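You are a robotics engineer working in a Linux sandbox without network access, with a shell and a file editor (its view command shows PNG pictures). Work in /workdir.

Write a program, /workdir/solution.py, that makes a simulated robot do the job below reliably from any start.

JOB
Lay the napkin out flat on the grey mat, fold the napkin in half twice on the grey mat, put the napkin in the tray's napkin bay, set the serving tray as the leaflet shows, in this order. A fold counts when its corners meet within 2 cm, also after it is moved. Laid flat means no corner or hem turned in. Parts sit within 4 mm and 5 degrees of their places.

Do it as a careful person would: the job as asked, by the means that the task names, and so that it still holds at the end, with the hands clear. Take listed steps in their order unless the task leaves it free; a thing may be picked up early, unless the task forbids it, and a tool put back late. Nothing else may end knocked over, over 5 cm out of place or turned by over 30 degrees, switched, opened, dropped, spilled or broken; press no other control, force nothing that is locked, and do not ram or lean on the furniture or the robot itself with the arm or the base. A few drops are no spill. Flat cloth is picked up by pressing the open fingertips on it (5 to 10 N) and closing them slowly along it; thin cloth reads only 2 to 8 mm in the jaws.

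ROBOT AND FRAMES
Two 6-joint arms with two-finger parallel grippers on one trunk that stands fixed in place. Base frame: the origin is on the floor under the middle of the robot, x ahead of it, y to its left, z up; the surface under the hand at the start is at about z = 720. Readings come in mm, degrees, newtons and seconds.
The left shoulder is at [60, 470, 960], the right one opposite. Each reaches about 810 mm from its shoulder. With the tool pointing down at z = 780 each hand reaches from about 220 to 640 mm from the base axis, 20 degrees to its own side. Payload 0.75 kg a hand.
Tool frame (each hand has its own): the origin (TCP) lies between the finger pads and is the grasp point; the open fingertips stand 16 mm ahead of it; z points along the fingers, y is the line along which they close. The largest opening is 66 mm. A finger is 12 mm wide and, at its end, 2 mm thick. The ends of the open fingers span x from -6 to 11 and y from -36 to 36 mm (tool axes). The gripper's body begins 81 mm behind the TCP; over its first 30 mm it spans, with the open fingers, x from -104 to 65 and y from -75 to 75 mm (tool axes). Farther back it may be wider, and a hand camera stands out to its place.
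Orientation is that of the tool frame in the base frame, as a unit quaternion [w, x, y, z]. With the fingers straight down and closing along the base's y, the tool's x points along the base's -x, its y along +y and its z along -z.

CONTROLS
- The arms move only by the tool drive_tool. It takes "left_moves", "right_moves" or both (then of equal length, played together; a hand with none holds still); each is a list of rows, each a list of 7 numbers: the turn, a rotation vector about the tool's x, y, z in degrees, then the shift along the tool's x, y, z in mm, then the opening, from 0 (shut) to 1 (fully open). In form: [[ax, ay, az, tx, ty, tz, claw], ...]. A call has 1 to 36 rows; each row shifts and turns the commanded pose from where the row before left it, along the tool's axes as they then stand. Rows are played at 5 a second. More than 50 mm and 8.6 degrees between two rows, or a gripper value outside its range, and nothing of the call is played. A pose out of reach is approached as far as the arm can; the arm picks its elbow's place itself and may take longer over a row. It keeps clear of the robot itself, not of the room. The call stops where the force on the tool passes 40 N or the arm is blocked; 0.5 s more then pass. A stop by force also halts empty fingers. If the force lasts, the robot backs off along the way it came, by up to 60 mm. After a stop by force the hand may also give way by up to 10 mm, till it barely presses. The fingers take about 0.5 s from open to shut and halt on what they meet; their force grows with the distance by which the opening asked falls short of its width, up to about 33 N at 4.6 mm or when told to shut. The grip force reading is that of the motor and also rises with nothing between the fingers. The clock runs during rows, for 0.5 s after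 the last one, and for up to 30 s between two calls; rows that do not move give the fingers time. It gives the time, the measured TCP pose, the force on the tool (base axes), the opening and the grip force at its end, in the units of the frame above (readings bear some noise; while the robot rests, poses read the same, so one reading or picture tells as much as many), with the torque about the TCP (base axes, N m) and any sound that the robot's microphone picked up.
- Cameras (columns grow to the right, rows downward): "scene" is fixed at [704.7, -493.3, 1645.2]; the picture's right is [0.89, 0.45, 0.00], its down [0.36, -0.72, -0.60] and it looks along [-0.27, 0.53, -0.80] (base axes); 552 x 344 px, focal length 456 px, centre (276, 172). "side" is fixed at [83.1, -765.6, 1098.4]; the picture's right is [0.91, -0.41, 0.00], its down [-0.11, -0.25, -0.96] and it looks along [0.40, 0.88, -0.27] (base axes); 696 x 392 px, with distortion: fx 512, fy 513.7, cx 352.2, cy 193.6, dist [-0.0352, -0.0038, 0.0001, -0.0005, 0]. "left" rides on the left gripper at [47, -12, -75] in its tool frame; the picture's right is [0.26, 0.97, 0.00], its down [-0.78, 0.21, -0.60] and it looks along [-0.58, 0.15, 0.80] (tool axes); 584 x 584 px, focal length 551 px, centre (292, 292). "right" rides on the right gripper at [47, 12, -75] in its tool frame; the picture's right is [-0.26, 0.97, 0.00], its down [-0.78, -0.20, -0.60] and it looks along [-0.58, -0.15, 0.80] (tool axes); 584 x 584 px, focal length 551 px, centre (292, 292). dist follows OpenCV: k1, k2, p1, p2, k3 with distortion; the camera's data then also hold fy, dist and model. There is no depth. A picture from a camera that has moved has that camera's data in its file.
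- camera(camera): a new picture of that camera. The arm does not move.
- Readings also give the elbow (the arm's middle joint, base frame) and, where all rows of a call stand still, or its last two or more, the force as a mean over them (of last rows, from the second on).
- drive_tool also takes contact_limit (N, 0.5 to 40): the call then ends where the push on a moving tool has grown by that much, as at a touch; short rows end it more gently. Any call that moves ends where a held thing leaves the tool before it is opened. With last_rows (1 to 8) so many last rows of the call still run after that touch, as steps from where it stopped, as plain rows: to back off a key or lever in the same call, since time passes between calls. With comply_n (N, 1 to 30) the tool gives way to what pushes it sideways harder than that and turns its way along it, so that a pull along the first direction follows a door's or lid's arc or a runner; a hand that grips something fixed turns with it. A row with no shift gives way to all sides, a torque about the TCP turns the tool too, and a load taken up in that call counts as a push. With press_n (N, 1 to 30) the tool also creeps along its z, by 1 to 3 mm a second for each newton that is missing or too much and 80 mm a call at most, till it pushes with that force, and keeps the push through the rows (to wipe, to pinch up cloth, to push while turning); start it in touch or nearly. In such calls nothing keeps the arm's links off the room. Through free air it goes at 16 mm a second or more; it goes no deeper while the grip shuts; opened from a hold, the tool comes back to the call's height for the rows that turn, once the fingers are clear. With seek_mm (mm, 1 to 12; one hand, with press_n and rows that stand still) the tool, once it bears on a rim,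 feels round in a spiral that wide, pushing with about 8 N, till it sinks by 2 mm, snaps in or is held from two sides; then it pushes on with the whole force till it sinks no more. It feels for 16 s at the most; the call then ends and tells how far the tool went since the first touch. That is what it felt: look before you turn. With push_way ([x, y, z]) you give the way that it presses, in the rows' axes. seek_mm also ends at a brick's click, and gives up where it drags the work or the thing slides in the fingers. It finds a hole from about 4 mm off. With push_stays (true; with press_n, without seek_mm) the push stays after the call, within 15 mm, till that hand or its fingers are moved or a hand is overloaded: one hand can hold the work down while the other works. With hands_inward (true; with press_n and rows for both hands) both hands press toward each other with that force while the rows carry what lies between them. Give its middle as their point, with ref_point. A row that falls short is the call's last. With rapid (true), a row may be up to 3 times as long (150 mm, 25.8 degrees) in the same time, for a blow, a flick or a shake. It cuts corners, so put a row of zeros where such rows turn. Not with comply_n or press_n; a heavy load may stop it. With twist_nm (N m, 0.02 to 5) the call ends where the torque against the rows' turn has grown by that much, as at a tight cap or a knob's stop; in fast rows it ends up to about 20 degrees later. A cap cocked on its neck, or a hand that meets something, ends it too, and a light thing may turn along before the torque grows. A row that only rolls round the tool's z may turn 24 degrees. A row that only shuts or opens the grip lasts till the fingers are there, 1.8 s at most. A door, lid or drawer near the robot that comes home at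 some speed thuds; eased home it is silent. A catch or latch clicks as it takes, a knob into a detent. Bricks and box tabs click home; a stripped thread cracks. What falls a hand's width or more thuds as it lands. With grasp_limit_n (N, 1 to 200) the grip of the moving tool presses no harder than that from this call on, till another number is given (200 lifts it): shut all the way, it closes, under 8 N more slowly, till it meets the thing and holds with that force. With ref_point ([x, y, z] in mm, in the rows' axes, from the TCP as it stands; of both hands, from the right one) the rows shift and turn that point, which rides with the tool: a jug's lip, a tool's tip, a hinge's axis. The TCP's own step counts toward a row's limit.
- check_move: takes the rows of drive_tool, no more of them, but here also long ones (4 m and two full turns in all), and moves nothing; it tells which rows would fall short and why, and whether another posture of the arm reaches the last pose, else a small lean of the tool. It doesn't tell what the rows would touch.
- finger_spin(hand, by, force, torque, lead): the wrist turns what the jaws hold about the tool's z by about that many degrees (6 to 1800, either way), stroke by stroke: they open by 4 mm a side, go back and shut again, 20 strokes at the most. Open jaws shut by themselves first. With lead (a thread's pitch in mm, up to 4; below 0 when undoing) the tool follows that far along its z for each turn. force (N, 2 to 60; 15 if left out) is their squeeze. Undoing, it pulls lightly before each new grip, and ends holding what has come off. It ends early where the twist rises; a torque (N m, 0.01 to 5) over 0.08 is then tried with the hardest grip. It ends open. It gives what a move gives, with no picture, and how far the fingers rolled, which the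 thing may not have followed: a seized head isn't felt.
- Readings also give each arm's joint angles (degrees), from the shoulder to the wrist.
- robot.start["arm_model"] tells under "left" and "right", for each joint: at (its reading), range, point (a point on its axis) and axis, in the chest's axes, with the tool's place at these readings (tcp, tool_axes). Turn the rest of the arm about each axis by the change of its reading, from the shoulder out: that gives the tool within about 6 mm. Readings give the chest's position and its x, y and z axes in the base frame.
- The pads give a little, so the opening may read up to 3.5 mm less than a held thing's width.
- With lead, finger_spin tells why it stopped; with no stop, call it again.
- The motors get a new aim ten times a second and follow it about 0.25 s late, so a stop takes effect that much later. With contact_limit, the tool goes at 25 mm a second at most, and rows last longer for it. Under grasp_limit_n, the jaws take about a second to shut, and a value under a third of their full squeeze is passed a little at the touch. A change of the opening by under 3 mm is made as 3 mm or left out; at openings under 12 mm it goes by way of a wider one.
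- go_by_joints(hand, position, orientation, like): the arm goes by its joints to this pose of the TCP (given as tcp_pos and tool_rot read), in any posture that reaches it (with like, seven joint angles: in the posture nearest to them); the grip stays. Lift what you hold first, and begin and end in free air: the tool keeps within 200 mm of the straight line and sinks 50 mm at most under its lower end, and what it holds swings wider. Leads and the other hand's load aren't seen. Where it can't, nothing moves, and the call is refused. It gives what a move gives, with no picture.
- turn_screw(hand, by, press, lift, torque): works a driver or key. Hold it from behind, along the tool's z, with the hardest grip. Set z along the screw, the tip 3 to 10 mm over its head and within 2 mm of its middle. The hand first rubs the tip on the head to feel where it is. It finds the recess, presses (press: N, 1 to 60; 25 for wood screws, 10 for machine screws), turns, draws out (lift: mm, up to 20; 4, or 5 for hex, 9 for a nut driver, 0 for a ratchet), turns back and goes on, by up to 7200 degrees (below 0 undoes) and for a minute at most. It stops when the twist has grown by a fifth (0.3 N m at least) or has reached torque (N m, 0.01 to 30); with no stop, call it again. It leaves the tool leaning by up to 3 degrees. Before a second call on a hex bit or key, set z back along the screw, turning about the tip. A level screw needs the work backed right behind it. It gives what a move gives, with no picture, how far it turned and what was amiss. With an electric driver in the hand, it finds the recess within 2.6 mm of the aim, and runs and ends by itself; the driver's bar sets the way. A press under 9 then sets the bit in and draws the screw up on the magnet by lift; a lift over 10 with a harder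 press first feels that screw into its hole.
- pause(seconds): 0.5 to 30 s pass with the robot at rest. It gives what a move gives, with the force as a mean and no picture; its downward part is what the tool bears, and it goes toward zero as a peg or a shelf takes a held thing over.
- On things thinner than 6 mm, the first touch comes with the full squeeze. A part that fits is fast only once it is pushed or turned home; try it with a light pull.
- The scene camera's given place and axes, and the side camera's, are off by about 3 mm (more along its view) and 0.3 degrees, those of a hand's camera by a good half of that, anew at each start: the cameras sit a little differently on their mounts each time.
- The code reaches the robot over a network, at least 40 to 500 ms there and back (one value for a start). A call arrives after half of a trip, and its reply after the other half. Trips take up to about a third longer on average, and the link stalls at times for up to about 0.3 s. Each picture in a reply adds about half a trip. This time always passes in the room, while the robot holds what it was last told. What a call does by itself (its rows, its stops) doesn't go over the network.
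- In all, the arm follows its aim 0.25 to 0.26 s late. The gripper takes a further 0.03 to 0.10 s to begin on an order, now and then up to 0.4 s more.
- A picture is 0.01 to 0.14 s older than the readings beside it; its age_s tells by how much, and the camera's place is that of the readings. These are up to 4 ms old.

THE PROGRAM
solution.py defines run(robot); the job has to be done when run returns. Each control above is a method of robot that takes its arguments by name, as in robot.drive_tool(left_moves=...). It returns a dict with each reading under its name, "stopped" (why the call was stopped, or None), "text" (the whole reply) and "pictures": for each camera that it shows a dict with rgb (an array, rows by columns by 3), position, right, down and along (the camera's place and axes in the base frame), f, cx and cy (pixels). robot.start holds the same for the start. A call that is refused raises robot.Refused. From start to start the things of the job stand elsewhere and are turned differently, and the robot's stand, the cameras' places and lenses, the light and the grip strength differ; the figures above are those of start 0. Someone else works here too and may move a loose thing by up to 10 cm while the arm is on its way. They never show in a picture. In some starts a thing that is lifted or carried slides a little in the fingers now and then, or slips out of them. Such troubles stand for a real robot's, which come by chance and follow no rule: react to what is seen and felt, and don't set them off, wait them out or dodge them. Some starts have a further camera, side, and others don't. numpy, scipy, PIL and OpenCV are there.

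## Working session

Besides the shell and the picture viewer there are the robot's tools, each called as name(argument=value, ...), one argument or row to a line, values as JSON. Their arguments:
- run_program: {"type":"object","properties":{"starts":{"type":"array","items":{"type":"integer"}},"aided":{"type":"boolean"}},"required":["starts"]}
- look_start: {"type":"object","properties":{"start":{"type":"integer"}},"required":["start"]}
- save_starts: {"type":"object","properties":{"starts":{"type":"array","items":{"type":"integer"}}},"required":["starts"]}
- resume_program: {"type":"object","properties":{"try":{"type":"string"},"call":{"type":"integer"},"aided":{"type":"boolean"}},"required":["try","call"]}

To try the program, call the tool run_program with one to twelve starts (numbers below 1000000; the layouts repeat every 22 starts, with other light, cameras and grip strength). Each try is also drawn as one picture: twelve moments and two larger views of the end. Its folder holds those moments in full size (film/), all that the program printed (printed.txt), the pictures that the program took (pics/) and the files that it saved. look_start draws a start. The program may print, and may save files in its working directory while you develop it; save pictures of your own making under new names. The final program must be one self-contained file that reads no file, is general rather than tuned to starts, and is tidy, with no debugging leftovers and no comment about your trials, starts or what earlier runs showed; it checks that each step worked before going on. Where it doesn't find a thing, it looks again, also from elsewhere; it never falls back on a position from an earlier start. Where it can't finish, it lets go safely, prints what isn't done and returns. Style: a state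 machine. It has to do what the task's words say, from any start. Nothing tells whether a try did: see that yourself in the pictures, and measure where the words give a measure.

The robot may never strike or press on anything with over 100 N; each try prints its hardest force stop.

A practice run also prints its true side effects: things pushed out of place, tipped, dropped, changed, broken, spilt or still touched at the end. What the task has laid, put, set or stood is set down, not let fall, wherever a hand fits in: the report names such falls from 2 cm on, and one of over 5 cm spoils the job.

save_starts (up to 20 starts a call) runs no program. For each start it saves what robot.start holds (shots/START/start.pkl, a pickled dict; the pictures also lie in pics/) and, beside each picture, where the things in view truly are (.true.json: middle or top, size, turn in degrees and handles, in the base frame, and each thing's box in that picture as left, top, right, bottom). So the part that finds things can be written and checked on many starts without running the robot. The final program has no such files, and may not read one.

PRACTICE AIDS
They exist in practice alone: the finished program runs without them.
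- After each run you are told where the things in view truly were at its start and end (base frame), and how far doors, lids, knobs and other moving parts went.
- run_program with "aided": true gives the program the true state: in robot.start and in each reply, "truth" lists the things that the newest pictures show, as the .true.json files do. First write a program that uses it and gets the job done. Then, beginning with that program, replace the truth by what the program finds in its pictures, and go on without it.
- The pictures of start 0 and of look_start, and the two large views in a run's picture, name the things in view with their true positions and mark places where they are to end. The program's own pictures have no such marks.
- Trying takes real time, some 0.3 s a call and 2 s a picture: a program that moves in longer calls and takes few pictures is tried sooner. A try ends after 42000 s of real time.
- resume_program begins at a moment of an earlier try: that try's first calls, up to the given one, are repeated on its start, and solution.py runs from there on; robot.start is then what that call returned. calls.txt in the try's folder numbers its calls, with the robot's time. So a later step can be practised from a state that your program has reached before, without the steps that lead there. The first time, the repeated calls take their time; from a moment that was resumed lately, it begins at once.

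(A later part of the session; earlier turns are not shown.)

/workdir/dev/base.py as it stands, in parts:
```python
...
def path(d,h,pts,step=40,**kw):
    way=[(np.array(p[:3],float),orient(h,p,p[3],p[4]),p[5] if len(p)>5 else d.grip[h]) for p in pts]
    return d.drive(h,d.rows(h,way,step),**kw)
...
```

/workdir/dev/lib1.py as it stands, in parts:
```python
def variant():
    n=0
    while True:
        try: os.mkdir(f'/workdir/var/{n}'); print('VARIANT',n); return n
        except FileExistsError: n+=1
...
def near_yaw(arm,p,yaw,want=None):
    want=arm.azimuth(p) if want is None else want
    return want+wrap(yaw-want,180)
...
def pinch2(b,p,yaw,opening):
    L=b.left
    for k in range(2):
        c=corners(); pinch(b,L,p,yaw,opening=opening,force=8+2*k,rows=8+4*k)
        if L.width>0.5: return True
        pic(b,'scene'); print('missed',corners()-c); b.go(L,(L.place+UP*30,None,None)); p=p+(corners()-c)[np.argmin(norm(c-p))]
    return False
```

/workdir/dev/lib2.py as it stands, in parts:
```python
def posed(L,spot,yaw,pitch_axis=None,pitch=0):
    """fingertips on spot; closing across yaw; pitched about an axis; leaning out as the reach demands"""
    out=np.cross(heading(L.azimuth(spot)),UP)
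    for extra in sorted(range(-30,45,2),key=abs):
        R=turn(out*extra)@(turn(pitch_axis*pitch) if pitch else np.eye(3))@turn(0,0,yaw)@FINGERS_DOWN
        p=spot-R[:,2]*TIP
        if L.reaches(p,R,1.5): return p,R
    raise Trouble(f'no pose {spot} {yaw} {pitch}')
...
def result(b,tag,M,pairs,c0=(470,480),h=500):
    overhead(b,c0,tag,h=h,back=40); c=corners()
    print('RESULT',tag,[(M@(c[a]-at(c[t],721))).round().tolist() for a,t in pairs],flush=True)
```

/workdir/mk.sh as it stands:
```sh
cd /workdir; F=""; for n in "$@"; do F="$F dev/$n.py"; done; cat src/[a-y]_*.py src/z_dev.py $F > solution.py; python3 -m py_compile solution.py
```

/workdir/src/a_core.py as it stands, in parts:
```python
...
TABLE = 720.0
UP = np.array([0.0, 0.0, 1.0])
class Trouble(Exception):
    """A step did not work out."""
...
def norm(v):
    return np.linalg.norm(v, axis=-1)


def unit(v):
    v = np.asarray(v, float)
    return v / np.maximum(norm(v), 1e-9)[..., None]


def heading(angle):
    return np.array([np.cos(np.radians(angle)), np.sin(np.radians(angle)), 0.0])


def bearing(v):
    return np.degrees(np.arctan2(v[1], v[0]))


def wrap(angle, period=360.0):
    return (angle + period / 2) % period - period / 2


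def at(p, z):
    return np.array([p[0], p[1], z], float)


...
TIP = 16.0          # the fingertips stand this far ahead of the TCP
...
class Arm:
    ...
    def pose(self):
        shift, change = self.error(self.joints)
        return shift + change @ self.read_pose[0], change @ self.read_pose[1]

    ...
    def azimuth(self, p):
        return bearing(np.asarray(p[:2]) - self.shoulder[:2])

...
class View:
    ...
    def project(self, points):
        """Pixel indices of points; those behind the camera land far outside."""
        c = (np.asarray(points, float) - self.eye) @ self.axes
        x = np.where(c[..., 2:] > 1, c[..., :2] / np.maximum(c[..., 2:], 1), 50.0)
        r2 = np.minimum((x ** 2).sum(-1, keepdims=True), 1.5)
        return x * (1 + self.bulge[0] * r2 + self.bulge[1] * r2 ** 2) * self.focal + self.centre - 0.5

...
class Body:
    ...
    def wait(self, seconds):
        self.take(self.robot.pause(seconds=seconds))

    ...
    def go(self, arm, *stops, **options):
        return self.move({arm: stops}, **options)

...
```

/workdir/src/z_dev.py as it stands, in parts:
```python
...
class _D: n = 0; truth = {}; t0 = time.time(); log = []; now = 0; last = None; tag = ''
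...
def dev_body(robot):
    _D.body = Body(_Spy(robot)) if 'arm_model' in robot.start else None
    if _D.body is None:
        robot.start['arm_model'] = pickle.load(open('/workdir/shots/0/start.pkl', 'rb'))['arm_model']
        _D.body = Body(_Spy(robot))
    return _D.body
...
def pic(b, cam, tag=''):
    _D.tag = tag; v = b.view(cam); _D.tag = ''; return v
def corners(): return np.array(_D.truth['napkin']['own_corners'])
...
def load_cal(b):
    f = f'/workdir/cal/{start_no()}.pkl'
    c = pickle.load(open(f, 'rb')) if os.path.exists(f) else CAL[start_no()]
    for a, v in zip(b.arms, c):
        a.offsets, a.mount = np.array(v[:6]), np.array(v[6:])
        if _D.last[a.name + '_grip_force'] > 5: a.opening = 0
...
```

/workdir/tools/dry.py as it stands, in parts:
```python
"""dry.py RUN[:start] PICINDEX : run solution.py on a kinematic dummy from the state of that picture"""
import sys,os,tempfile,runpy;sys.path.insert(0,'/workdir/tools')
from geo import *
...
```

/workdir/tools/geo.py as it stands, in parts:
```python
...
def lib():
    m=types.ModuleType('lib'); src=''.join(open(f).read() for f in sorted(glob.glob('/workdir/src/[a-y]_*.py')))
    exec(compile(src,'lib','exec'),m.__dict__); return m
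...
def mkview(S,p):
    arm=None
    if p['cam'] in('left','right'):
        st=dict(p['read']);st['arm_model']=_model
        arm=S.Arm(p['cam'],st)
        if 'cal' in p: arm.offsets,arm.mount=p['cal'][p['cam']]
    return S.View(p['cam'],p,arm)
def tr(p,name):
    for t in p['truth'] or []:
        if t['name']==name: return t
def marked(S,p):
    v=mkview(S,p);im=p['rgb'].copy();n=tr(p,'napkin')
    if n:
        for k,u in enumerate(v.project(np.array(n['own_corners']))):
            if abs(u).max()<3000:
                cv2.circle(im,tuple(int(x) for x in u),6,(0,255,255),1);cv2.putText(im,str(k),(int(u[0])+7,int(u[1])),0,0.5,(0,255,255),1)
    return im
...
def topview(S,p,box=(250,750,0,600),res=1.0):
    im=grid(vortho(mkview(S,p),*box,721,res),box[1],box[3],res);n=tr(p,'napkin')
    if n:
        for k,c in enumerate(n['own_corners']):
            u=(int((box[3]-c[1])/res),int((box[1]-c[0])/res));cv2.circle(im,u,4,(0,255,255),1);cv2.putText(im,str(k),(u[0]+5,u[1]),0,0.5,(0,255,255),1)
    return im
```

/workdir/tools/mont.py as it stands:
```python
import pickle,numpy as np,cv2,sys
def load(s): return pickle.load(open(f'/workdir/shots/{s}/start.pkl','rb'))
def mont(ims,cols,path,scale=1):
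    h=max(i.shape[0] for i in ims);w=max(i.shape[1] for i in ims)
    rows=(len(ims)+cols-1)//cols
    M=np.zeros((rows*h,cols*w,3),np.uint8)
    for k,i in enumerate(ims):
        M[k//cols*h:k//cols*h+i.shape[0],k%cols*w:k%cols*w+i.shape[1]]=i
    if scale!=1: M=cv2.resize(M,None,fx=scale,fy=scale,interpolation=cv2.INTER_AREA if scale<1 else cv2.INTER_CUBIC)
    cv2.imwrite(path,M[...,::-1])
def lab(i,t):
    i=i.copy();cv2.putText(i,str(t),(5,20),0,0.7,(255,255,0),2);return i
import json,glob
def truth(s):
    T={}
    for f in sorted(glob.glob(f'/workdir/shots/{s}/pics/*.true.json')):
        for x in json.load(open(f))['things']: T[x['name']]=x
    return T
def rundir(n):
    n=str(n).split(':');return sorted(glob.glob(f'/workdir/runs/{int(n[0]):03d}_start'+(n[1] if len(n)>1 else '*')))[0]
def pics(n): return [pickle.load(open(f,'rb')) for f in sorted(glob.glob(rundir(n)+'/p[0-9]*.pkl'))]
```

resume_program(
  try="036_start10",
  call=71,
  aided=true,
)

```text
start 10: the program ran to its end; ended at 187 s after 23 calls; force stops 0; side effects: none; picture: runs/048_start10/film.png
truly, at the start (base frame, mm): napkin middle [393.0, 200.0, 747.0], its own corners [[318.0, 310.0, 727.0], [327.0, 138.0, 727.0], [386.0, 191.0, 797.0], [496.0, 282.0, 727.0]], 21% lying open; grey mat top [518.0, 570.0, 720.0], turned -90.0 degrees; tray's napkin bay top [384.0, 209.0, 726.0], turned -98.0 degrees; serving tray middle [423.0, 203.0, 730.0], turned -98.0 degrees; oil cruet middle [350.0, -143.0, 767.0], turned 151.0 degrees; yellow stopper middle [411.0, -47.0, 733.0], turned -2.0 degrees; salt pot middle [269.0, -73.0, 743.0], turned 100.0 degrees; blue lid middle [573.0, -166.0, 732.0], turned -26.0 degrees; oregano pot middle [427.0, -177.0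, 743.0], turned 14.0 degrees; green lid middle [478.0, -9.0, 732.0], turned 55.0 degrees; pepper pot middle [255.0, -151.0, 743.0], turned -120.0 degrees; black lid middle [566.0, -64.0, 732.0], turned -8.0 degrees; brown carton back wall middle [368.0, -665.0, 731.0], turned to 178.0 degrees (shut 90.0, open 0.0); brown carton back top flap middle [454.0, -665.0, 731.0], turned to 0.0 degrees (shut 90.0, open 0.0); brown carton right wall middle [368.0, -700.0, 724.0], turned to 2.0 degrees (shut 90.0, open 0.0); brown carton back bottom flap middle [281.0, -665.0, 731.0], turned to 0.0 degrees (shut 90.0, open 0.0)
truly, at the end (base frame, mm): napkin middle [476.0, 459.0, 723.0], its own corners [[667.0, 384.0, 721.0], [300.0, 364.0, 740.0], [306.0, 457.0, 723.0], [644.0, 439.0, 745.0]], 48% lying open; grey mat top [518.0, 570.0, 720.0], turned -90.0 degrees; tray's napkin bay top [384.0, 209.0, 726.0], turned -98.0 degrees; serving tray middle [423.0, 203.0, 730.0], turned -98.0 degrees; oil cruet middle [350.0, -143.0, 767.0], turned 151.0 degrees; yellow stopper middle [411.0, -47.0, 733.0], turned -2.0 degrees; salt pot middle [269.0, -73.0, 743.0], turned 100.0 degrees; blue lid middle [573.0, -166.0, 732.0], turned -26.0 degrees; oregano pot middle [427.0, -177.0, 743.0], turned 14.0 degrees; green lid middle [478.0, -9.0, 732.0], turned 55.0 degrees; pepper pot middle [255.0, -151.0, 743.0], turned -120.0 degrees; black lid middle [566.0, -64.0, 732.0], turned -8.0 degrees; olive oil tin middle [312.0, -325.0, 740.0], turned 0.0 degrees; caper jar middle [443.0, -325.0, 753.0], turned -90.0 degrees; brown carton left bottom flap middle [285.0, -490.0, 728.0], turned to 0.0 degrees (shut 90.0, open 0.0); brown carton left wall middle [368.0, -490.0, 728.0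], turned to 2.0 degrees (shut 90.0, open 0.0)
truly, parts that move: brown carton back wall turns from 90 (shut) to 0 (open) degrees: 178 at the start, 178 to 178 on the way, 178 at the end; brown carton back top flap turns from 90 (shut) to 0 (open) degrees: 0 at the start, 0 to 0 on the way, 0 at the end; brown carton right wall turns from 90 (shut) to 0 (open) degrees: 2 at the start, 2 to 2 on the way, 2 at the end; brown carton back bottom flap turns from 90 (shut) to 0 (open) degrees: 0 at the start, 0 to 0 on the way, 0 at the end; brown carton left bottom flap turns from 90 (shut) to 0 (open) degrees: 0 at the start, 0 to 0 on the way, 0 at the end; brown carton left wall turns from 90 (shut) to 0 (open) degrees: 2 at the start, 2 to 2 on the way, 2 at the end
VARIANT 1
[6] t=142.5 real=22 pinched left [289.3 741.1 736.9] lean 0.4 side -0.1 yaw 94.0 w 1.7 F [-2.8 -3.1 10.6]
held: tips [  6.5  26.5 -16.4] corner [  0.  42. -10.] w 1.7
[12] t=159.9 real=71 first NAP [[656, 423, 721], [299, 374, 743], [298, 395, 752], [415, 692, 721]] open 0.6 top 753.0 {}
RESULT first [[-0.0, 21.0, 31.0]]
[17] t=174.7 real=107 pinched left [421.  671.6 737. ] lean 1.0 side 0.1 yaw -21.8 w 2.2 F [-3.5 -2.6 10.6]
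held: tips [20.8 47.   4.4] corner [ 8.3 42.5  4. ] w 2.2
[23] t=186.7 real=142 second NAP [[667, 384, 721], [300, 364, 740], [306, 457, 723], [644, 439, 745]] open 0.48 top 748.0 {}
RESULT second [[-19.0, 91.0, 2.0], [15.0, 58.0, 24.0]]
```

resume_program(
  try="036_start10",
  call=71,
  aided=true,
)

```text
start 10: the program crashed; ended at 181 s after 26 calls; force stops 0; side effects: none; picture: runs/049_start10/film.png
truly, at the start (base frame, mm): napkin middle [393.0, 200.0, 747.0], its own corners [[318.0, 310.0, 727.0], [327.0, 138.0, 727.0], [386.0, 191.0, 797.0], [496.0, 282.0, 727.0]], 21% lying open; grey mat top [518.0, 570.0, 720.0], turned -90.0 degrees; tray's napkin bay top [384.0, 209.0, 726.0], turned -98.0 degrees; serving tray middle [423.0, 203.0, 730.0], turned -98.0 degrees; oil cruet middle [350.0, -143.0, 767.0], turned 151.0 degrees; yellow stopper middle [411.0, -47.0, 733.0], turned -2.0 degrees; salt pot middle [269.0, -73.0, 743.0], turned 100.0 degrees; blue lid middle [573.0, -166.0, 732.0], turned -26.0 degrees; oregano pot middle [427.0, -177.0, 743.0], turned 14.0 degrees; green lid middle [478.0, -9.0, 732.0], turned 55.0 degrees; pepper pot middle [255.0, -151.0, 743.0], turned -120.0 degrees; black lid middle [566.0, -64.0, 732.0], turned -8.0 degrees; brown carton back wall middle [368.0, -665.0, 731.0], turned to 178.0 degrees (shut 90.0, open 0.0); brown carton back top flap middle [454.0, -665.0, 731.0], turned to 0.0 degrees (shut 90.0, open 0.0); brown carton right wall middle [368.0, -700.0, 724.0], turned to 2.0 degrees (shut 90.0, open 0.0); brown carton back bottom flap middle [281.0, -665.0, 731.0], turned to 0.0 degrees (shut 90.0, open 0.0)
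truly, at the end (base frame, mm): napkin middle [442.0, 525.0, 725.0], its own corners [[658.0, 411.0, 721.0], [292.0, 386.0, 737.0], [259.0, 456.0, 723.0], [502.0, 736.0, 721.0]], 65% lying open; grey mat top [518.0, 570.0, 720.0], turned -90.0 degrees; tray's napkin bay top [384.0, 209.0, 726.0], turned -98.0 degrees; serving tray middle [423.0, 203.0, 730.0], turned -98.0 degrees; oil cruet middle [350.0, -143.0, 767.0], turned 151.0 degrees; yellow stopper middle [411.0, -47.0, 733.0], turned -2.0 degrees; salt pot middle [269.0, -73.0, 743.0], turned 100.0 degrees; blue lid middle [573.0, -166.0, 732.0], turned -26.0 degrees; oregano pot middle [427.0, -177.0, 743.0], turned 14.0 degrees; green lid middle [478.0, -9.0, 732.0], turned 55.0 degrees; pepper pot middle [255.0, -151.0, 743.0], turned -120.0 degrees; black lid middle [566.0, -64.0, 732.0], turned -8.0 degrees; folded t-shirt middle [421.0, 999.0, 751.0], turned -89.0 degrees; folded t-shirt middle [418.0, 1002.0, 730.0], turned -91.0 degrees; olive oil tin middle [312.0, -325.0, 740.0], turned 0.0 degrees; caper jar middle [443.0, -325.0, 753.0], turned -90.0 degrees
truly, parts that move: brown carton back wall turns from 90 (shut) to 0 (open) degrees: 178 at the start, 178 to 178 on the way, 178 at the end; brown carton back top flap turns from 90 (shut) to 0 (open) degrees: 0 at the start, 0 to 0 on the way, 0 at the end; brown carton right wall turns from 90 (shut) to 0 (open) degrees: 2 at the start, 2 to 2 on the way, 2 at the end; brown carton back bottom flap turns from 90 (shut) to 0 (open) degrees: 0 at the start, 0 to 0 on the way, 0 at the end; brown carton left bottom flap turns from 90 (shut) to 0 (open) degrees: 0 at the start, 0 to 0 on the way, 0 at the end; brown carton left wall turns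 from 90 (shut) to 0 (open) degrees: 2 at the start, 2 to 2 on the way, 2 at the end
VARIANT 2
[6] t=146.2 real=21 pinched left [287.9 731.6 737.2] lean 0.7 side -0.3 yaw -41.0 w 2.2 F [-2.7 -3.1 10.9]
held: tips [23.4 20.4 -9.4] corner [ 10.   -1.2 -11. ] w 2.2
[12] t=157.8 real=45 first NAP [[655, 408, 721], [293, 385, 737], [299, 387, 732], [468, 716, 721]] open 0.61 top 752.0 {}
RESULT first [[6.0, 2.0, 11.0]]
[17] t=172.0 real=69 pinched left [480.9 695.3 737.1] lean 1.0 side 0.2 yaw -72.3 w 0.0 F [-5.6 -3.1 10.2]
missed [[  3.   4.   0.]
 [ -1.   1.   0.]
 [-27.  39.  -5.]
 [ 18.   7.   0.]]
[24] t=180.3 real=88 pinched left [496.3 704.5 737.1] lean 0.9 side -0.1 yaw -72.4 w 0.0 F [-5.2 -2.8 11.8]
missed [[  0.  -1.   0.]
 [  0.   0.   0.]
 [-14.  31.  -4.]
 [ 20.   9.   0.]]
Traceback (most recent call last):
  File "solution.py", line 773, in run
    M=flip(b,3,0,2,1,h=100,second=True,**G); let_go(b,L,40); result(b,'second',M,[(2,1),(3,0)])
  File "solution.py", line 757, in flip
    if not pinch2(b,p,yaw,opening): raise Trouble('missed')
                                    ^^^^^^^^^^^^^^^^^^^^^^^
<run_path>.Trouble: missed
```

resume_program(
  try="036_start10",
  call=71,
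  aided=true,
)

```text
start 10: the program ran to its end; ended at 174 s after 23 calls; force stops 0; side effects: none; picture: runs/050_start10/film.png
truly, at the start (base frame, mm): napkin middle [393.0, 200.0, 747.0], its own corners [[318.0, 310.0, 727.0], [327.0, 138.0, 727.0], [386.0, 191.0, 797.0], [496.0, 282.0, 727.0]], 21% lying open; grey mat top [518.0, 570.0, 720.0], turned -90.0 degrees; tray's napkin bay top [384.0, 209.0, 726.0], turned -98.0 degrees; serving tray middle [423.0, 203.0, 730.0], turned -98.0 degrees; oil cruet middle [350.0, -143.0, 767.0], turned 151.0 degrees; yellow stopper middle [411.0, -47.0, 733.0], turned -2.0 degrees; salt pot middle [269.0, -73.0, 743.0], turned 100.0 degrees; blue lid middle [573.0, -166.0, 732.0], turned -26.0 degrees; oregano pot middle [427.0, -177.0, 743.0], turned 14.0 degrees; green lid middle [478.0, -9.0, 732.0], turned 55.0 degrees; pepper pot middle [255.0, -151.0, 743.0], turned -120.0 degrees; black lid middle [566.0, -64.0, 732.0], turned -8.0 degrees; brown carton back wall middle [368.0, -665.0, 731.0], turned to 178.0 degrees (shut 90.0, open 0.0); brown carton back top flap middle [454.0, -665.0, 731.0], turned to 0.0 degrees (shut 90.0, open 0.0); brown carton right wall middle [368.0, -700.0, 724.0], turned to 2.0 degrees (shut 90.0, open 0.0); brown carton back bottom flap middle [281.0, -665.0, 731.0], turned to 0.0 degrees (shut 90.0, open 0.0)
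truly, at the end (base frame, mm): napkin middle [471.0, 479.0, 722.0], its own corners [[656.0, 380.0, 721.0], [289.0, 384.0, 739.0], [297.0, 495.0, 723.0], [643.0, 438.0, 743.0]], 51% lying open; grey mat top [518.0, 570.0, 720.0], turned -90.0 degrees; tray's napkin bay top [384.0, 209.0, 726.0], turned -98.0 degrees; serving tray middle [423.0, 203.0, 730.0], turned -98.0 degrees; oil cruet middle [350.0, -143.0, 767.0], turned 151.0 degrees; yellow stopper middle [411.0, -47.0, 733.0], turned -2.0 degrees; salt pot middle [269.0, -73.0, 743.0], turned 100.0 degrees; blue lid middle [573.0, -166.0, 732.0], turned -26.0 degrees; oregano pot middle [427.0, -177.0, 743.0], turned 14.0 degrees; green lid middle [478.0, -9.0, 732.0], turned 55.0 degrees; pepper pot middle [255.0, -151.0, 743.0], turned -120.0 degrees; black lid middle [566.0, -64.0, 732.0], turned -8.0 degrees; olive oil tin middle [312.0, -325.0, 740.0], turned 0.0 degrees; caper jar middle [443.0, -325.0, 753.0], turned -90.0 degrees; brown carton left bottom flap middle [285.0, -490.0, 728.0], turned to 0.0 degrees (shut 90.0, open 0.0); brown carton left wall middle [368.0, -490.0, 728.0], turned to 2.0 degrees (shut 90.0, open 0.0)
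truly, parts that move: brown carton back wall turns from 90 (shut) to 0 (open) degrees: 178 at the start, 178 to 178 on the way, 178 at the end; brown carton back top flap turns from 90 (shut) to 0 (open) degrees: 0 at the start, 0 to 0 on the way, 0 at the end; brown carton right wall turns from 90 (shut) to 0 (open) degrees: 2 at the start, 2 to 2 on the way, 2 at the end; brown carton back bottom flap turns from 90 (shut) to 0 (open) degrees: 0 at the start, 0 to 0 on the way, 0 at the end; brown carton left bottom flap turns from 90 (shut) to 0 (open) degrees: 0 at the start, 0 to 0 on the way, 0 at the end; brown carton left wall turns from 90 (shut) to 0 (open) degrees: 2 at the start, 2 to 2 on the way, 2 at the end
VARIANT 3
[6] t=142.4 real=14 pinched left [279.6 728.7 736.9] lean 0.5 side -0.1 yaw 3.9 w 1.4 F [-2.2 -3.3 10.3]
held: tips [ 18.8  36.3 -10. ] corner [-1.9 44.1 -7. ] w 1.1
[12] t=152.8 real=35 first NAP [[651, 405, 721], [283, 384, 739], [277, 427, 739], [493, 719, 721]] open 0.63 top 748.0 {}
RESULT first [[-5.0, 43.0, 18.0]]
[17] t=162.4 real=53 pinched left [507.5 702.9 737. ] lean 1.0 side -0.2 yaw 53.8 w 1.7 F [-5.5 -2.8 10.3]
held: tips [14.9 43.1  3.4] corner [16.6 60.   6. ] w 1.7
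[23] t=173.9 real=82 second NAP [[656, 380, 721], [289, 384, 739], [297, 495, 723], [643, 438, 743]] open 0.51 top 743.0 {}
RESULT second [[-14.0, 110.0, 2.0], [10.0, 59.0, 22.0]]
```

```bash
cd /workdir && python3 tools/fv.py "['47','48','49','50']" "[2,4]" 370 "(220,720,320,820)" 4
```

```text
(no output)
```

View /workdir/view/m.png

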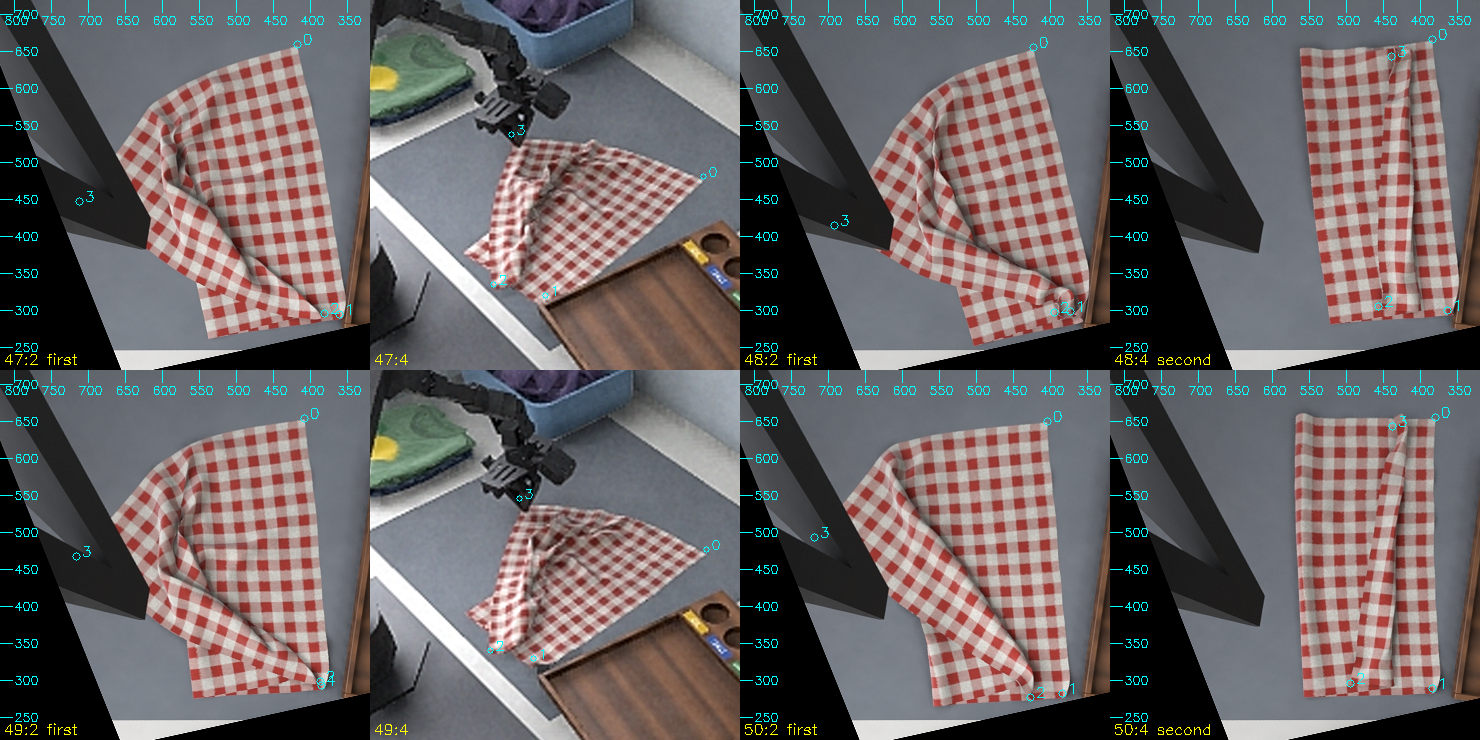

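```bash
cd /workdir && cat >> dev/lib2.py <<'E'
def peek(b,tag,M,a,o):
    pic(b,'scene',tag); L=b.left; tip=L.place+L.pose[1][:,2]*TIP
    print(f'  [{_D.calls}]',tag,'tips',(M@(tip-o)).round(),'corner',(M@(corners()[a]-o)).round(),'w',L.width,flush=True)
def hook(b,a,t,o,ot,second,h,qf=45,pitch=0,slack=0,jf=20,ie=9,opening=36):
    L=b.left; c=corners(); e=unit(at(c[o]-c[a],0)); f=np.cross(UP,e); f*=np.sign(f@(c[t]-c[a]))
    E=unit(at(c[ot]-c[t],0)); F=np.cross(UP,E); F*=-np.sign(F@(c[t]-c[a]))
    p=c[a]+e*ie+f*jf; rot=wrap(bearing(F)-bearing(f),180); yaw=near_yaw(L,p,bearing(e),L.azimuth(p)-rot/2)
    if not pinch2(b,p,yaw,opening): raise Trouble('missed')
    p=at(L.place+L.pose[1][:,2]*TIP,TABLE); q=at(c[t]+E*ie+F*qf,TABLE); S=[]; axis=np.cross(-UP,F)
    for s,z in ((0.06,0.4*h),(0.2,0.8*h),(0.4,h),(0.6,h),(0.8,0.8*h),(0.95,0.35*h+8),(1,12)):
        x=p+(q-p)*s+UP*z
        if second:
            k=at(c[o],TABLE); r=norm(p-k)+(norm(q-k)-norm(p-k))*s-slack*np.sin(np.pi*s)**0.5; w=bearing(p-k)+wrap(bearing(q-k)-bearing(p-k))*s
            x=k+heading(w)*np.sqrt(r*r-z*z)+UP*z
        S.append((*posed(L,x,yaw+rot*min(1,s*1.2),axis,pitch*min(1,s*1.2)),None))
    b.go(L,*S,speed=110); pic(b,'scene','set'); c=corners()
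    E=unit(at(c[ot]-c[t],0)); F=np.cross(UP,E)*np.sign(np.cross(UP,E)@F)
    return np.array([E,F,UP]),at(c[t],721),yaw+rot
E
cat > dev/e25.py <<'E'
def finish(b,v,M,o,yaw,a,pitch):
    L=b.left; E,F,_=M; axis=np.cross(-UP,F)
    def P(f,z,w,pitch=0): return (*posed(L,o+E*12+F*f+UP*z,yaw,axis,pitch),w)
    peek(b,'held',M,a,o)
    b.go(L,P(48,12,66),speed=50); b.wait(0.5); peek(b,'open',M,a,o)
    if v==0:
        b.go(L,P(-40,11,66),speed=60); peek(b,'swept',M,a,o)
    else:
        b.go(L,P(30,10,0),speed=30); peek(b,'regrasp',M,a,o)
        b.go(L,P(22,12,0,40),speed=60); peek(b,'pulled',M,a,o)
        b.go(L,P(20,14,16,40),P(-25,14,16,30),speed=60); peek(b,'off',M,a,o)
    b.go(L,(L.place+UP*80,None,66),speed=150)
def run(robot):
    b=dev_body(robot); L,R=b.arms; load_cal(b); v=variant(); pic(b,'scene')
    pitch=(0,0,30)[v]; v=v%2
    M,o,yaw=hook(b,2,1,3,0,False,60,pitch=pitch); finish(b,v,M,o,yaw,2,pitch); result(b,'first',M,[(2,1)],(470,540))
    M,o,yaw=hook(b,3,0,2,1,True,130,pitch=pitch,slack=20); finish(b,v,M,o,yaw,3,pitch); result(b,'second',M,[(2,1),(3,0)])
E
sh mk.sh lib1 lib2 e25; rm -rf var; mkdir var; for i in 0 1 2; do python3 tools/dry.py 42 0 2>&1 | grep -v NAP | cut -c1-150 | tail -2; done; rm -rf var; mkdir var
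cat > tools/tag.py <<'E'
"""tag.py "[runs]" "[tags]" N box cols : pictures by tag; scene crops, hand pictures as top views"""
import sys;sys.path.insert(0,'/workdir/tools')
from geo import *
S=lib();ims=[];tags=eval(sys.argv[2]);N=int(sys.argv[3]);box=eval(sys.argv[4])
for r in eval(sys.argv[1]):
    P=pics(str(r))
    for tag in tags:
        tag,k=tag if isinstance(tag,tuple) else (tag,-1)
        Q=[p for p in P if p['tag']==tag]
        if not Q or k>=len(Q): ims.append(np.zeros((N,N,3),np.uint8)); continue
        p=Q[k]
        if p['cam'] in('scene','side'):
            v=mkview(S,p);u=v.project(np.array([[x,y,z] for x in box[:2] for y in box[2:] for z in (720,800)]));c=(u.min(0)+u.max(0))/2;w=np.ptp(u,axis=0).max()*0.85
            k=N/w; im=cv2.warpAffine(p['rgb'],np.array([[k,0,N/2-k*c[0]],[0,k,N/2-k*c[1]]]),(N,N),flags=cv2.INTER_CUBIC)
            n=tr(p,'napkin')
            for j,q in enumerate(v.project(np.array(n['own_corners'])) if n else []):
                q=((q-c)*k+N/2).astype(int);cv2.circle(im,tuple(map(int,q)),3,(0,255,255),1)
        elif tag.endswith('!'): im=cv2.resize(marked(S,p),(N,N),interpolation=cv2.INTER_AREA)
        else: im=cv2.resize(topview(S,p,box,(box[1]-box[0])/N),(N,N))
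        im=im.copy();cv2.putText(im,f"{r} {p['tag']}",(3,N-6),0,0.5,(255,255,0),1);ims.append(im)
mont(ims,int(sys.argv[5]) if len(sys.argv)>5 else len(tags),'/workdir/view/m.png')
E
```

```text
  [30] swept tips [ 12. -40.  11.] corner [ 10. 374.   0.] w 66.0
RESULT second [[18.0, 358.0, 0.0], [10.0, 374.0, 0.0]]
  [38] off tips [ 12. -25.  14.] corner [ 10. 374.   0.] w 16.0
RESULT second [[18.0, 358.0, 0.0], [10.0, 374.0, 0.0]]
  [30] swept tips [ 12. -40.  11.] corner [ 10. 374.   0.] w 66.0
RESULT second [[18.0, 358.0, 0.0], [10.0, 374.0, 0.0]]
```

```bash
cd /workdir && sed -i 's/P(-40,11,66)/P(-10,11,24)/; s/P(-25,14,16,30)/P(-15,14,16,30)/' dev/e25.py && sh mk.sh lib1 lib2 e25; rm -rf var; mkdir var
```

```text
(no output)
```

resume_program(
  try="036_start10",
  call=71,
  aided=true,
)

```text
start 10: the program ran to its end; ended at 193 s after 40 calls; force stops 0; side effects: none; picture: runs/051_start10/film.png
truly, at the start (base frame, mm): napkin middle [393.0, 200.0, 747.0], its own corners [[318.0, 310.0, 727.0], [327.0, 138.0, 727.0], [386.0, 191.0, 797.0], [496.0, 282.0, 727.0]], 21% lying open; grey mat top [518.0, 570.0, 720.0], turned -90.0 degrees; tray's napkin bay top [384.0, 209.0, 726.0], turned -98.0 degrees; serving tray middle [423.0, 203.0, 730.0], turned -98.0 degrees; oil cruet middle [350.0, -143.0, 767.0], turned 151.0 degrees; yellow stopper middle [411.0, -47.0, 733.0], turned -2.0 degrees; salt pot middle [269.0, -73.0, 743.0], turned 100.0 degrees; blue lid middle [573.0, -166.0, 732.0], turned -26.0 degrees; oregano pot middle [427.0, -177.0, 743.0], turned 14.0 degrees; green lid middle [478.0, -9.0, 732.0], turned 55.0 degrees; pepper pot middle [255.0, -151.0, 743.0], turned -120.0 degrees; black lid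 middle [566.0, -64.0, 732.0], turned -8.0 degrees; brown carton back wall middle [368.0, -665.0, 731.0], turned to 178.0 degrees (shut 90.0, open 0.0); brown carton back top flap middle [454.0, -665.0, 731.0], turned to 0.0 degrees (shut 90.0, open 0.0); brown carton right wall middle [368.0, -700.0, 724.0], turned to 2.0 degrees (shut 90.0, open 0.0); brown carton back bottom flap middle [281.0, -665.0, 731.0], turned to 0.0 degrees (shut 90.0, open 0.0)
truly, at the end (base frame, mm): napkin middle [476.0, 474.0, 724.0], its own corners [[644.0, 348.0, 721.0], [279.0, 414.0, 738.0], [309.0, 523.0, 725.0], [622.0, 429.0, 732.0]], 49% lying open; grey mat top [518.0, 570.0, 720.0], turned -90.0 degrees; tray's napkin bay top [384.0, 209.0, 726.0], turned -98.0 degrees; serving tray middle [423.0, 203.0, 730.0], turned -98.0 degrees; oil cruet middle [350.0, -143.0, 767.0], turned 151.0 degrees; yellow stopper middle [411.0, -47.0, 733.0], turned -2.0 degrees; salt pot middle [269.0, -73.0, 743.0], turned 100.0 degrees; blue lid middle [573.0, -166.0, 732.0], turned -26.0 degrees; oregano pot middle [427.0, -177.0, 743.0], turned 14.0 degrees; green lid middle [478.0, -9.0, 732.0], turned 55.0 degrees; pepper pot middle [255.0, -151.0, 743.0], turned -120.0 degrees; black lid middle [566.0, -64.0, 732.0], turned -8.0 degrees; olive oil tin middle [312.0, -325.0, 740.0], turned 0.0 degrees; caper jar middle [443.0, -325.0, 753.0], turned -90.0 degrees; brown carton left bottom flap middle [285.0, -490.0, 728.0], turned to 0.0 degrees (shut 90.0, open 0.0); brown carton left wall middle [368.0, -490.0, 728.0], turned to 2.0 degrees (shut 90.0, open 0.0)
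truly, parts that move: brown carton back wall turns from 90 (shut) to 0 (open) degrees: 178 at the start, 178 to 178 on the way, 178 at the end; brown carton back top flap turns from 90 (shut) to 0 (open) degrees: 0 at the start, 0 to 0 on the way, 0 at the end; brown carton right wall turns from 90 (shut) to 0 (open) degrees: 2 at the start, 2 to 2 on the way, 2 at the end; brown carton back bottom flap turns from 90 (shut) to 0 (open) degrees: 0 at the start, 0 to 0 on the way, 0 at the end; brown carton left bottom flap turns from 90 (shut) to 0 (open) degrees: 0 at the start, 0 to 0 on the way, 0 at the end; brown carton left wall turns from 90 (shut) to 0 (open) degrees: 2 at the start, 2 to 2 on the way, 2 at the end
VARIANT 0
[6] t=142.6 real=26 pinched left [279.7 728.7 736.9] lean 0.6 side -0.2 yaw 3.7 w 1.4 F [-2.1 -3.3 10.5]
  [9] held tips [21. 35.  8.] corner [ 1. 35.  1.] w 1.4
  [12] open tips [11. 50.  6.] corner [-2. 34.  9.] w 65.8
  [14] swept tips [11. -6.  6.] corner [ 2. 22.  9.] w 24.1
[17] t=156.3 real=62 first NAP [[647, 406, 721], [275, 401, 738], [277, 427, 731], [487, 729, 721]] open 0.63 top 753.0 {}
RESULT first [[2.0, 26.0, 10.0]]
[22] t=167.2 real=89 pinched left [500.4 716.3 737.2] lean 1.2 side 0.1 yaw 55.8 w 0.0 F [-5.  -2.1 10.8]
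missed [[ 1.  3.  0.]
 [ 0.  0.  0.]
 [-4.  6. -6.]
 [ 7. -6. -1.]]
[29] t=178.0 real=126 pinched left [504.6 711.4 737. ] lean 0.8 side -0.0 yaw 55.1 w 2.0 F [-3.2 -1.6 12.1]
  [32] held tips [24. 41.  2.] corner [16. 54.  5.] w 2.0
  [35] open tips [18. 46.  1.] corner [26. 78. 16.] w 65.8
  [37] swept tips [17. -6.  1.] corner [27.  4. 18.] w 24.1
[40] t=192.4 real=181 second NAP [[644, 348, 721], [279, 414, 738], [309, 523, 725], [622, 429, 732]] open 0.49 top 751.0 {}
RESULT second [[-34.0, 108.0, 4.0], [19.0, 82.0, 11.0]]
```

resume_program(
  try="036_start10",
  call=71,
  aided=true,
)

```text
start 10: the program ran to its end; ended at 205 s after 48 calls; force stops 0; side effects: none; picture: runs/052_start10/film.png
truly, at the start (base frame, mm): napkin middle [393.0, 200.0, 747.0], its own corners [[318.0, 310.0, 727.0], [327.0, 138.0, 727.0], [386.0, 191.0, 797.0], [496.0, 282.0, 727.0]], 21% lying open; grey mat top [518.0, 570.0, 720.0], turned -90.0 degrees; tray's napkin bay top [384.0, 209.0, 726.0], turned -98.0 degrees; serving tray middle [423.0, 203.0, 730.0], turned -98.0 degrees; oil cruet middle [350.0, -143.0, 767.0], turned 151.0 degrees; yellow stopper middle [411.0, -47.0, 733.0], turned -2.0 degrees; salt pot middle [269.0, -73.0, 743.0], turned 100.0 degrees; blue lid middle [573.0, -166.0, 732.0], turned -26.0 degrees; oregano pot middle [427.0, -177.0, 743.0], turned 14.0 degrees; green lid middle [478.0, -9.0, 732.0], turned 55.0 degrees; pepper pot middle [255.0, -151.0, 743.0], turned -120.0 degrees; black lid middle [566.0, -64.0, 732.0], turned -8.0 degrees; brown carton back wall middle [368.0, -665.0, 731.0], turned to 178.0 degrees (shut 90.0, open 0.0); brown carton back top flap middle [454.0, -665.0, 731.0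], turned to 0.0 degrees (shut 90.0, open 0.0); brown carton right wall middle [368.0, -700.0, 724.0], turned to 2.0 degrees (shut 90.0, open 0.0); brown carton back bottom flap middle [281.0, -665.0, 731.0], turned to 0.0 degrees (shut 90.0, open 0.0)
truly, at the end (base frame, mm): napkin middle [490.0, 458.0, 723.0], its own corners [[656.0, 329.0, 721.0], [289.0, 394.0, 734.0], [317.0, 503.0, 725.0], [644.0, 398.0, 739.0]], 50% lying open; grey mat top [518.0, 570.0, 720.0], turned -90.0 degrees; tray's napkin bay top [388.0, 200.0, 726.0], turned -97.0 degrees; serving tray middle [428.0, 195.0, 730.0], turned -97.0 degrees; oil cruet middle [350.0, -143.0, 767.0], turned 151.0 degrees; yellow stopper middle [411.0, -47.0, 733.0], turned -2.0 degrees; salt pot middle [269.0, -73.0, 743.0], turned 100.0 degrees; blue lid middle [573.0, -166.0, 732.0], turned -26.0 degrees; oregano pot middle [427.0, -177.0, 743.0], turned 14.0 degrees; green lid middle [478.0, -9.0, 732.0], turned 55.0 degrees; pepper pot middle [255.0, -151.0, 743.0], turned -120.0 degrees; black lid middle [566.0, -64.0, 732.0], turned -8.0 degrees; olive oil tin middle [312.0, -325.0, 740.0], turned 0.0 degrees; caper jar middle [443.0, -325.0, 753.0], turned -90.0 degrees; brown carton left bottom flap middle [285.0, -490.0, 728.0], turned to 0.0 degrees (shut 90.0, open 0.0); brown carton left wall middle [368.0, -490.0, 728.0], turned to 2.0 degrees (shut 90.0, open 0.0)
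truly, parts that move: brown carton back wall turns from 90 (shut) to 0 (open) degrees: 178 at the start, 178 to 178 on the way, 178 at the end; brown carton back top flap turns from 90 (shut) to 0 (open) degrees: 0 at the start, 0 to 0 on the way, 0 at the end; brown carton right wall turns from 90 (shut) to 0 (open) degrees: 2 at the start, 2 to 2 on the way, 2 at the end; brown carton back bottom flap turns from 90 (shut) to 0 (open) degrees: 0 at the start, 0 to 0 on the way, 0 at the end; brown carton left bottom flap turns from 90 (shut) to 0 (open) degrees: 0 at the start, 0 to 0 on the way, 0 at the end; brown carton left wall turns from 90 (shut) to 0 (open) degrees: 2 at the start, 2 to 2 on the way, 2 at the end
VARIANT 1
[6] t=142.4 real=22 pinched left [279.6 728.7 736.9] lean 0.5 side -0.1 yaw 3.9 w 1.4 F [-2.2 -3.3 10.3]
  [9] held tips [18. 38.  8.] corner [-4. 41.  1.] w 1.4
  [12] open tips [11. 50.  6.] corner [-10.  73.   0.] w 66.1
  [14] regrasp tips [10. 34.  6.] corner [-5. 34. 17.] w 2.0
  [16] pulled tips [10. 26.  9.] corner [-4. 19. 16.] w 2.0
  [18] off tips [ 9. -5.  6.] corner [-1.  8. 10.] w 15.4
[21] t=160.2 real=79 first NAP [[650, 408, 721], [277, 387, 734], [278, 409, 732], [481, 720, 721]] open 0.62 top 754.0 {}
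RESULT first [[2.0, 22.0, 11.0]]
[26] t=170.2 real=104 pinched left [495.6 707.4 737.1] lean 1.2 side 0.0 yaw 57.0 w 0.0 F [-5.5 -2.4 10.4]
missed [[ 1.  1.  0.]
 [ 0.  0.  0.]
 [-7. 16. -2.]
 [10. -1. -1.]]
   STOP drive_tool stopped in row 1 (left hand): the held thing left the tool; the commanded pose is now the measured one
[33] t=186.1 real=158 pinched left [503.9 704.4 737.3] lean 0.9 side 0.1 yaw 57.0 w 3.9 F [-3.8 -1.4 12.3]
  [36] held tips [21. 46.  2.] corner [24. 65.  8.] w 1.4
  [39] open tips [18. 44.  2.] corner [22. 95.  8.] w 66.1
  [41] regrasp tips [16. 34.  2.] corner [20. 53.  8.] w 1.4
  [43] pulled tips [14. 23.  5.] corner [23. 39. 15.] w 1.4
  [45] off tips [ 15. -10.   7.] corner [16.  3. 12.] w 15.4
[48] t=204.8 real=235 second NAP [[656, 329, 721], [289, 394, 734], [317, 503, 725], [644, 398, 739]] open 0.5 top 739.0 {}
RESULT second [[-35.0, 107.0, 4.0], [8.0, 70.0, 18.0]]
```

resume_program(
  try="036_start10",
  call=71,
  aided=true,
)

```text
start 10: the program ran to its end; ended at 190 s after 40 calls; force stops 0; side effects: none; picture: runs/053_start10/film.png
truly, at the start (base frame, mm): napkin middle [393.0, 200.0, 747.0], its own corners [[318.0, 310.0, 727.0], [327.0, 138.0, 727.0], [386.0, 191.0, 797.0], [496.0, 282.0, 727.0]], 21% lying open; grey mat top [518.0, 570.0, 720.0], turned -90.0 degrees; tray's napkin bay top [384.0, 209.0, 726.0], turned -98.0 degrees; serving tray middle [423.0, 203.0, 730.0], turned -98.0 degrees; oil cruet middle [350.0, -143.0, 767.0], turned 151.0 degrees; yellow stopper middle [411.0, -47.0, 733.0], turned -2.0 degrees; salt pot middle [269.0, -73.0, 743.0], turned 100.0 degrees; blue lid middle [573.0, -166.0, 732.0], turned -26.0 degrees; oregano pot middle [427.0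, -177.0, 743.0], turned 14.0 degrees; green lid middle [478.0, -9.0, 732.0], turned 55.0 degrees; pepper pot middle [255.0, -151.0, 743.0], turned -120.0 degrees; black lid middle [566.0, -64.0, 732.0], turned -8.0 degrees; brown carton back wall middle [368.0, -665.0, 731.0], turned to 178.0 degrees (shut 90.0, open 0.0); brown carton back top flap middle [454.0, -665.0, 731.0], turned to 0.0 degrees (shut 90.0, open 0.0); brown carton right wall middle [368.0, -700.0, 724.0], turned to 2.0 degrees (shut 90.0, open 0.0); brown carton back bottom flap middle [281.0, -665.0, 731.0], turned to 0.0 degrees (shut 90.0, open 0.0)
truly, at the end (base frame, mm): napkin middle [464.0, 455.0, 723.0], its own corners [[623.0, 319.0, 721.0], [264.0, 401.0, 738.0], [304.0, 523.0, 723.0], [634.0, 376.0, 746.0]], 50% lying open; grey mat top [518.0, 570.0, 720.0], turned -90.0 degrees; tray's napkin bay top [384.0, 209.0, 726.0], turned -98.0 degrees; serving tray middle [423.0, 203.0, 730.0], turned -98.0 degrees; oil cruet middle [350.0, -143.0, 767.0], turned 151.0 degrees; yellow stopper middle [411.0, -47.0, 733.0], turned -2.0 degrees; salt pot middle [269.0, -73.0, 743.0], turned 100.0 degrees; blue lid middle [573.0, -166.0, 732.0], turned -26.0 degrees; oregano pot middle [427.0, -177.0, 743.0], turned 14.0 degrees; green lid middle [478.0, -9.0, 732.0], turned 55.0 degrees; pepper pot middle [255.0, -151.0, 743.0], turned -120.0 degrees; black lid middle [566.0, -64.0, 732.0], turned -8.0 degrees; olive oil tin middle [312.0, -325.0, 740.0], turned 0.0 degrees; caper jar middle [443.0, -325.0, 753.0], turned -90.0 degrees; brown carton left bottom flap middle [285.0, -490.0, 728.0], turned to 0.0 degrees (shut 90.0, open 0.0); brown carton left wall middle [368.0, -490.0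, 728.0], turned to 2.0 degrees (shut 90.0, open 0.0)
truly, parts that move: brown carton back wall turns from 90 (shut) to 0 (open) degrees: 178 at the start, 178 to 178 on the way, 178 at the end; brown carton back top flap turns from 90 (shut) to 0 (open) degrees: 0 at the start, 0 to 0 on the way, 0 at the end; brown carton right wall turns from 90 (shut) to 0 (open) degrees: 2 at the start, 2 to 2 on the way, 2 at the end; brown carton back bottom flap turns from 90 (shut) to 0 (open) degrees: 0 at the start, 0 to 0 on the way, 0 at the end; brown carton left bottom flap turns from 90 (shut) to 0 (open) degrees: 0 at the start, 0 to 0 on the way, 0 at the end; brown carton left wall turns from 90 (shut) to 0 (open) degrees: 2 at the start, 2 to 2 on the way, 2 at the end
VARIANT 2
[6] t=142.6 real=23 pinched left [279.7 728.7 736.9] lean 0.6 side -0.2 yaw 3.7 w 1.4 F [-2.1 -3.3 10.5]
  [9] held tips [22. 37.  8.] corner [ 3. 45. 11.] w 1.4
  [12] open tips [11. 50.  7.] corner [-8. 19.  4.] w 66.1
  [14] swept tips [10. -6.  7.] corner [ 7. -8. 10.] w 24.4
[17] t=156.6 real=72 first NAP [[647, 408, 721], [275, 379, 738], [280, 400, 728], [463, 718, 721]] open 0.63 top 753.0 {}
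RESULT first [[5.0, 21.0, 7.0]]
[22] t=165.7 real=93 pinched left [479.  706.1 737.1] lean 1.1 side -0.1 yaw 60.3 w 0.0 F [-5.3 -2.4 10.5]
missed [[-1.  1.  0.]
 [ 1.  0.  0.]
 [-3.  5. -2.]
 [ 8. -3. -1.]]
   STOP drive_tool stopped in row 1 (left hand): the held thing left the tool; the commanded pose is now the measured one
[29] t=174.8 real=122 pinched left [482.9 704.  737.1] lean 1.0 side 0.3 yaw 59.8 w 1.7 F [-4.  -1.7 11.9]
  [32] held tips [14. 44.  3.] corner [18. 64. 10.] w 1.4
  [35] open tips [17. 50.  1.] corner [ 8. 31. 22.] w 66.1
  [37] swept tips [17. -7.  1.] corner [27.  1. 28.] w 22.7
[40] t=190.1 real=182 second NAP [[623, 319, 721], [264, 401, 738], [304, 523, 723], [634, 376, 746]] open 0.5 top 746.0 {}
RESULT second [[-50.0, 118.0, 2.0], [-16.0, 56.0, 25.0]]
```

```bash
cd /workdir && python3 tools/tag.py "[51,52,53]" "['first','second']" 340 "(240,700,320,780)" 4
```

```text
(no output)
```

View /workdir/view/m.png

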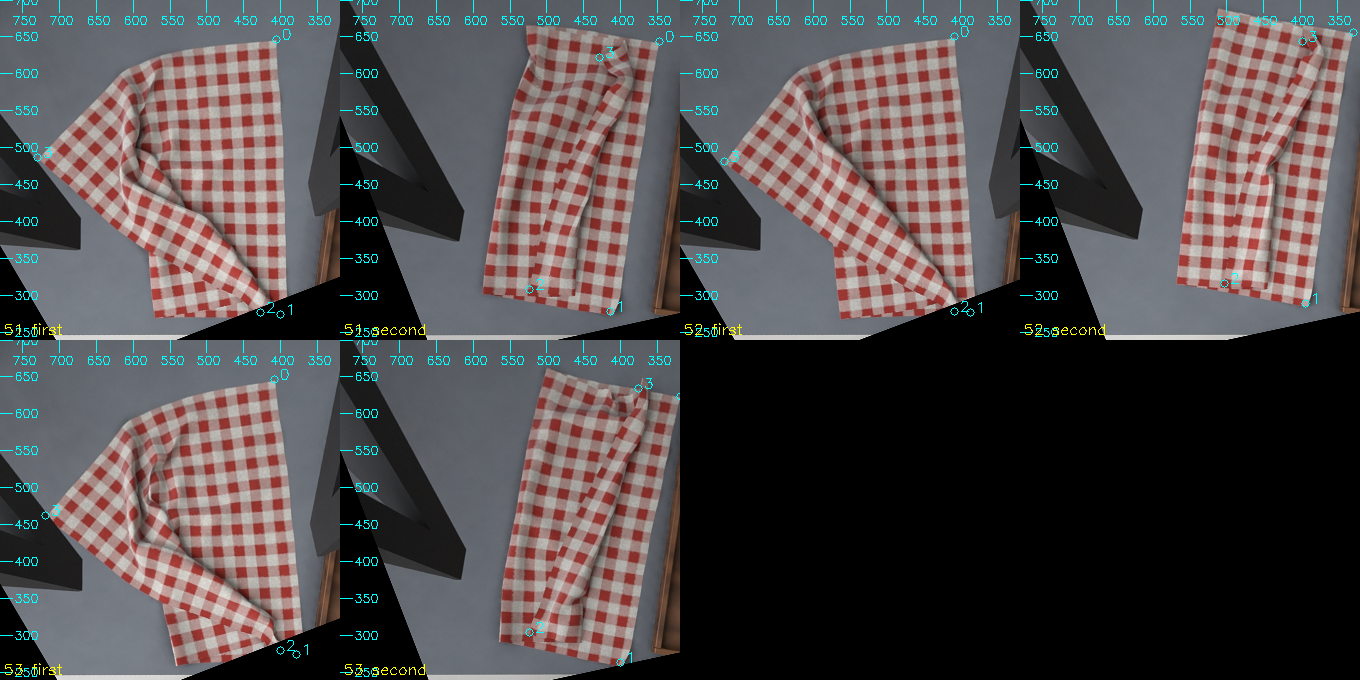

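```bash
cd /workdir && python3 - <<'E'
import sys;sys.path.insert(0,'tools')
from geo import *
S=lib()
for r in ('37','38','40','43'):
    print(r,[(i,p['cam'],p['tag']) for i,p in enumerate(pics(r))])
P=pics('26:10'); print([(i,p['cam'],p['tag']) for i,p in enumerate(P)])
a=[p for p in P if p['tag']=='hem near'][0]['rgb']; b=[p for p in pics('45') if p['tag']=='pinched'][0]['rgb']
c=[p for p in pics('48') if p['tag']=='second'][0]['rgb']
cv2.imwrite('view/m.png',np.hstack([a,b,c])[...,::-1])
E
```

```text
37 [(0, 'scene', ''), (1, 'scene', 'fold mid'), (2, 'scene', 'fold end'), (3, 'left', 'first')]
38 [(0, 'scene', ''), (1, 'scene', 'fold mid'), (2, 'scene', 'fold end'), (3, 'left', 'first')]
40 [(0, 'scene', ''), (1, 'scene', 'mid'), (2, 'scene', 'end'), (3, 'left', 'second')]
43 [(0, 'scene', ''), (1, 'scene', 'A'), (2, 'left', 'first'), (3, 'scene', 'B'), (4, 'left', 'second')]
[(0, 'scene', ''), (1, 'right', 'A -40'), (2, 'right', 'A 0'), (3, 'right', 'A 40'), (4, 'right', 'below'), (5, 'left', 'P -80'), (6, 'left', 'P -50'), (7, 'left', 'P -15'), (8, 'left', 'hem near'), (9, 'left', 'hem at'), (10, 'scene', 'stretch')]
```

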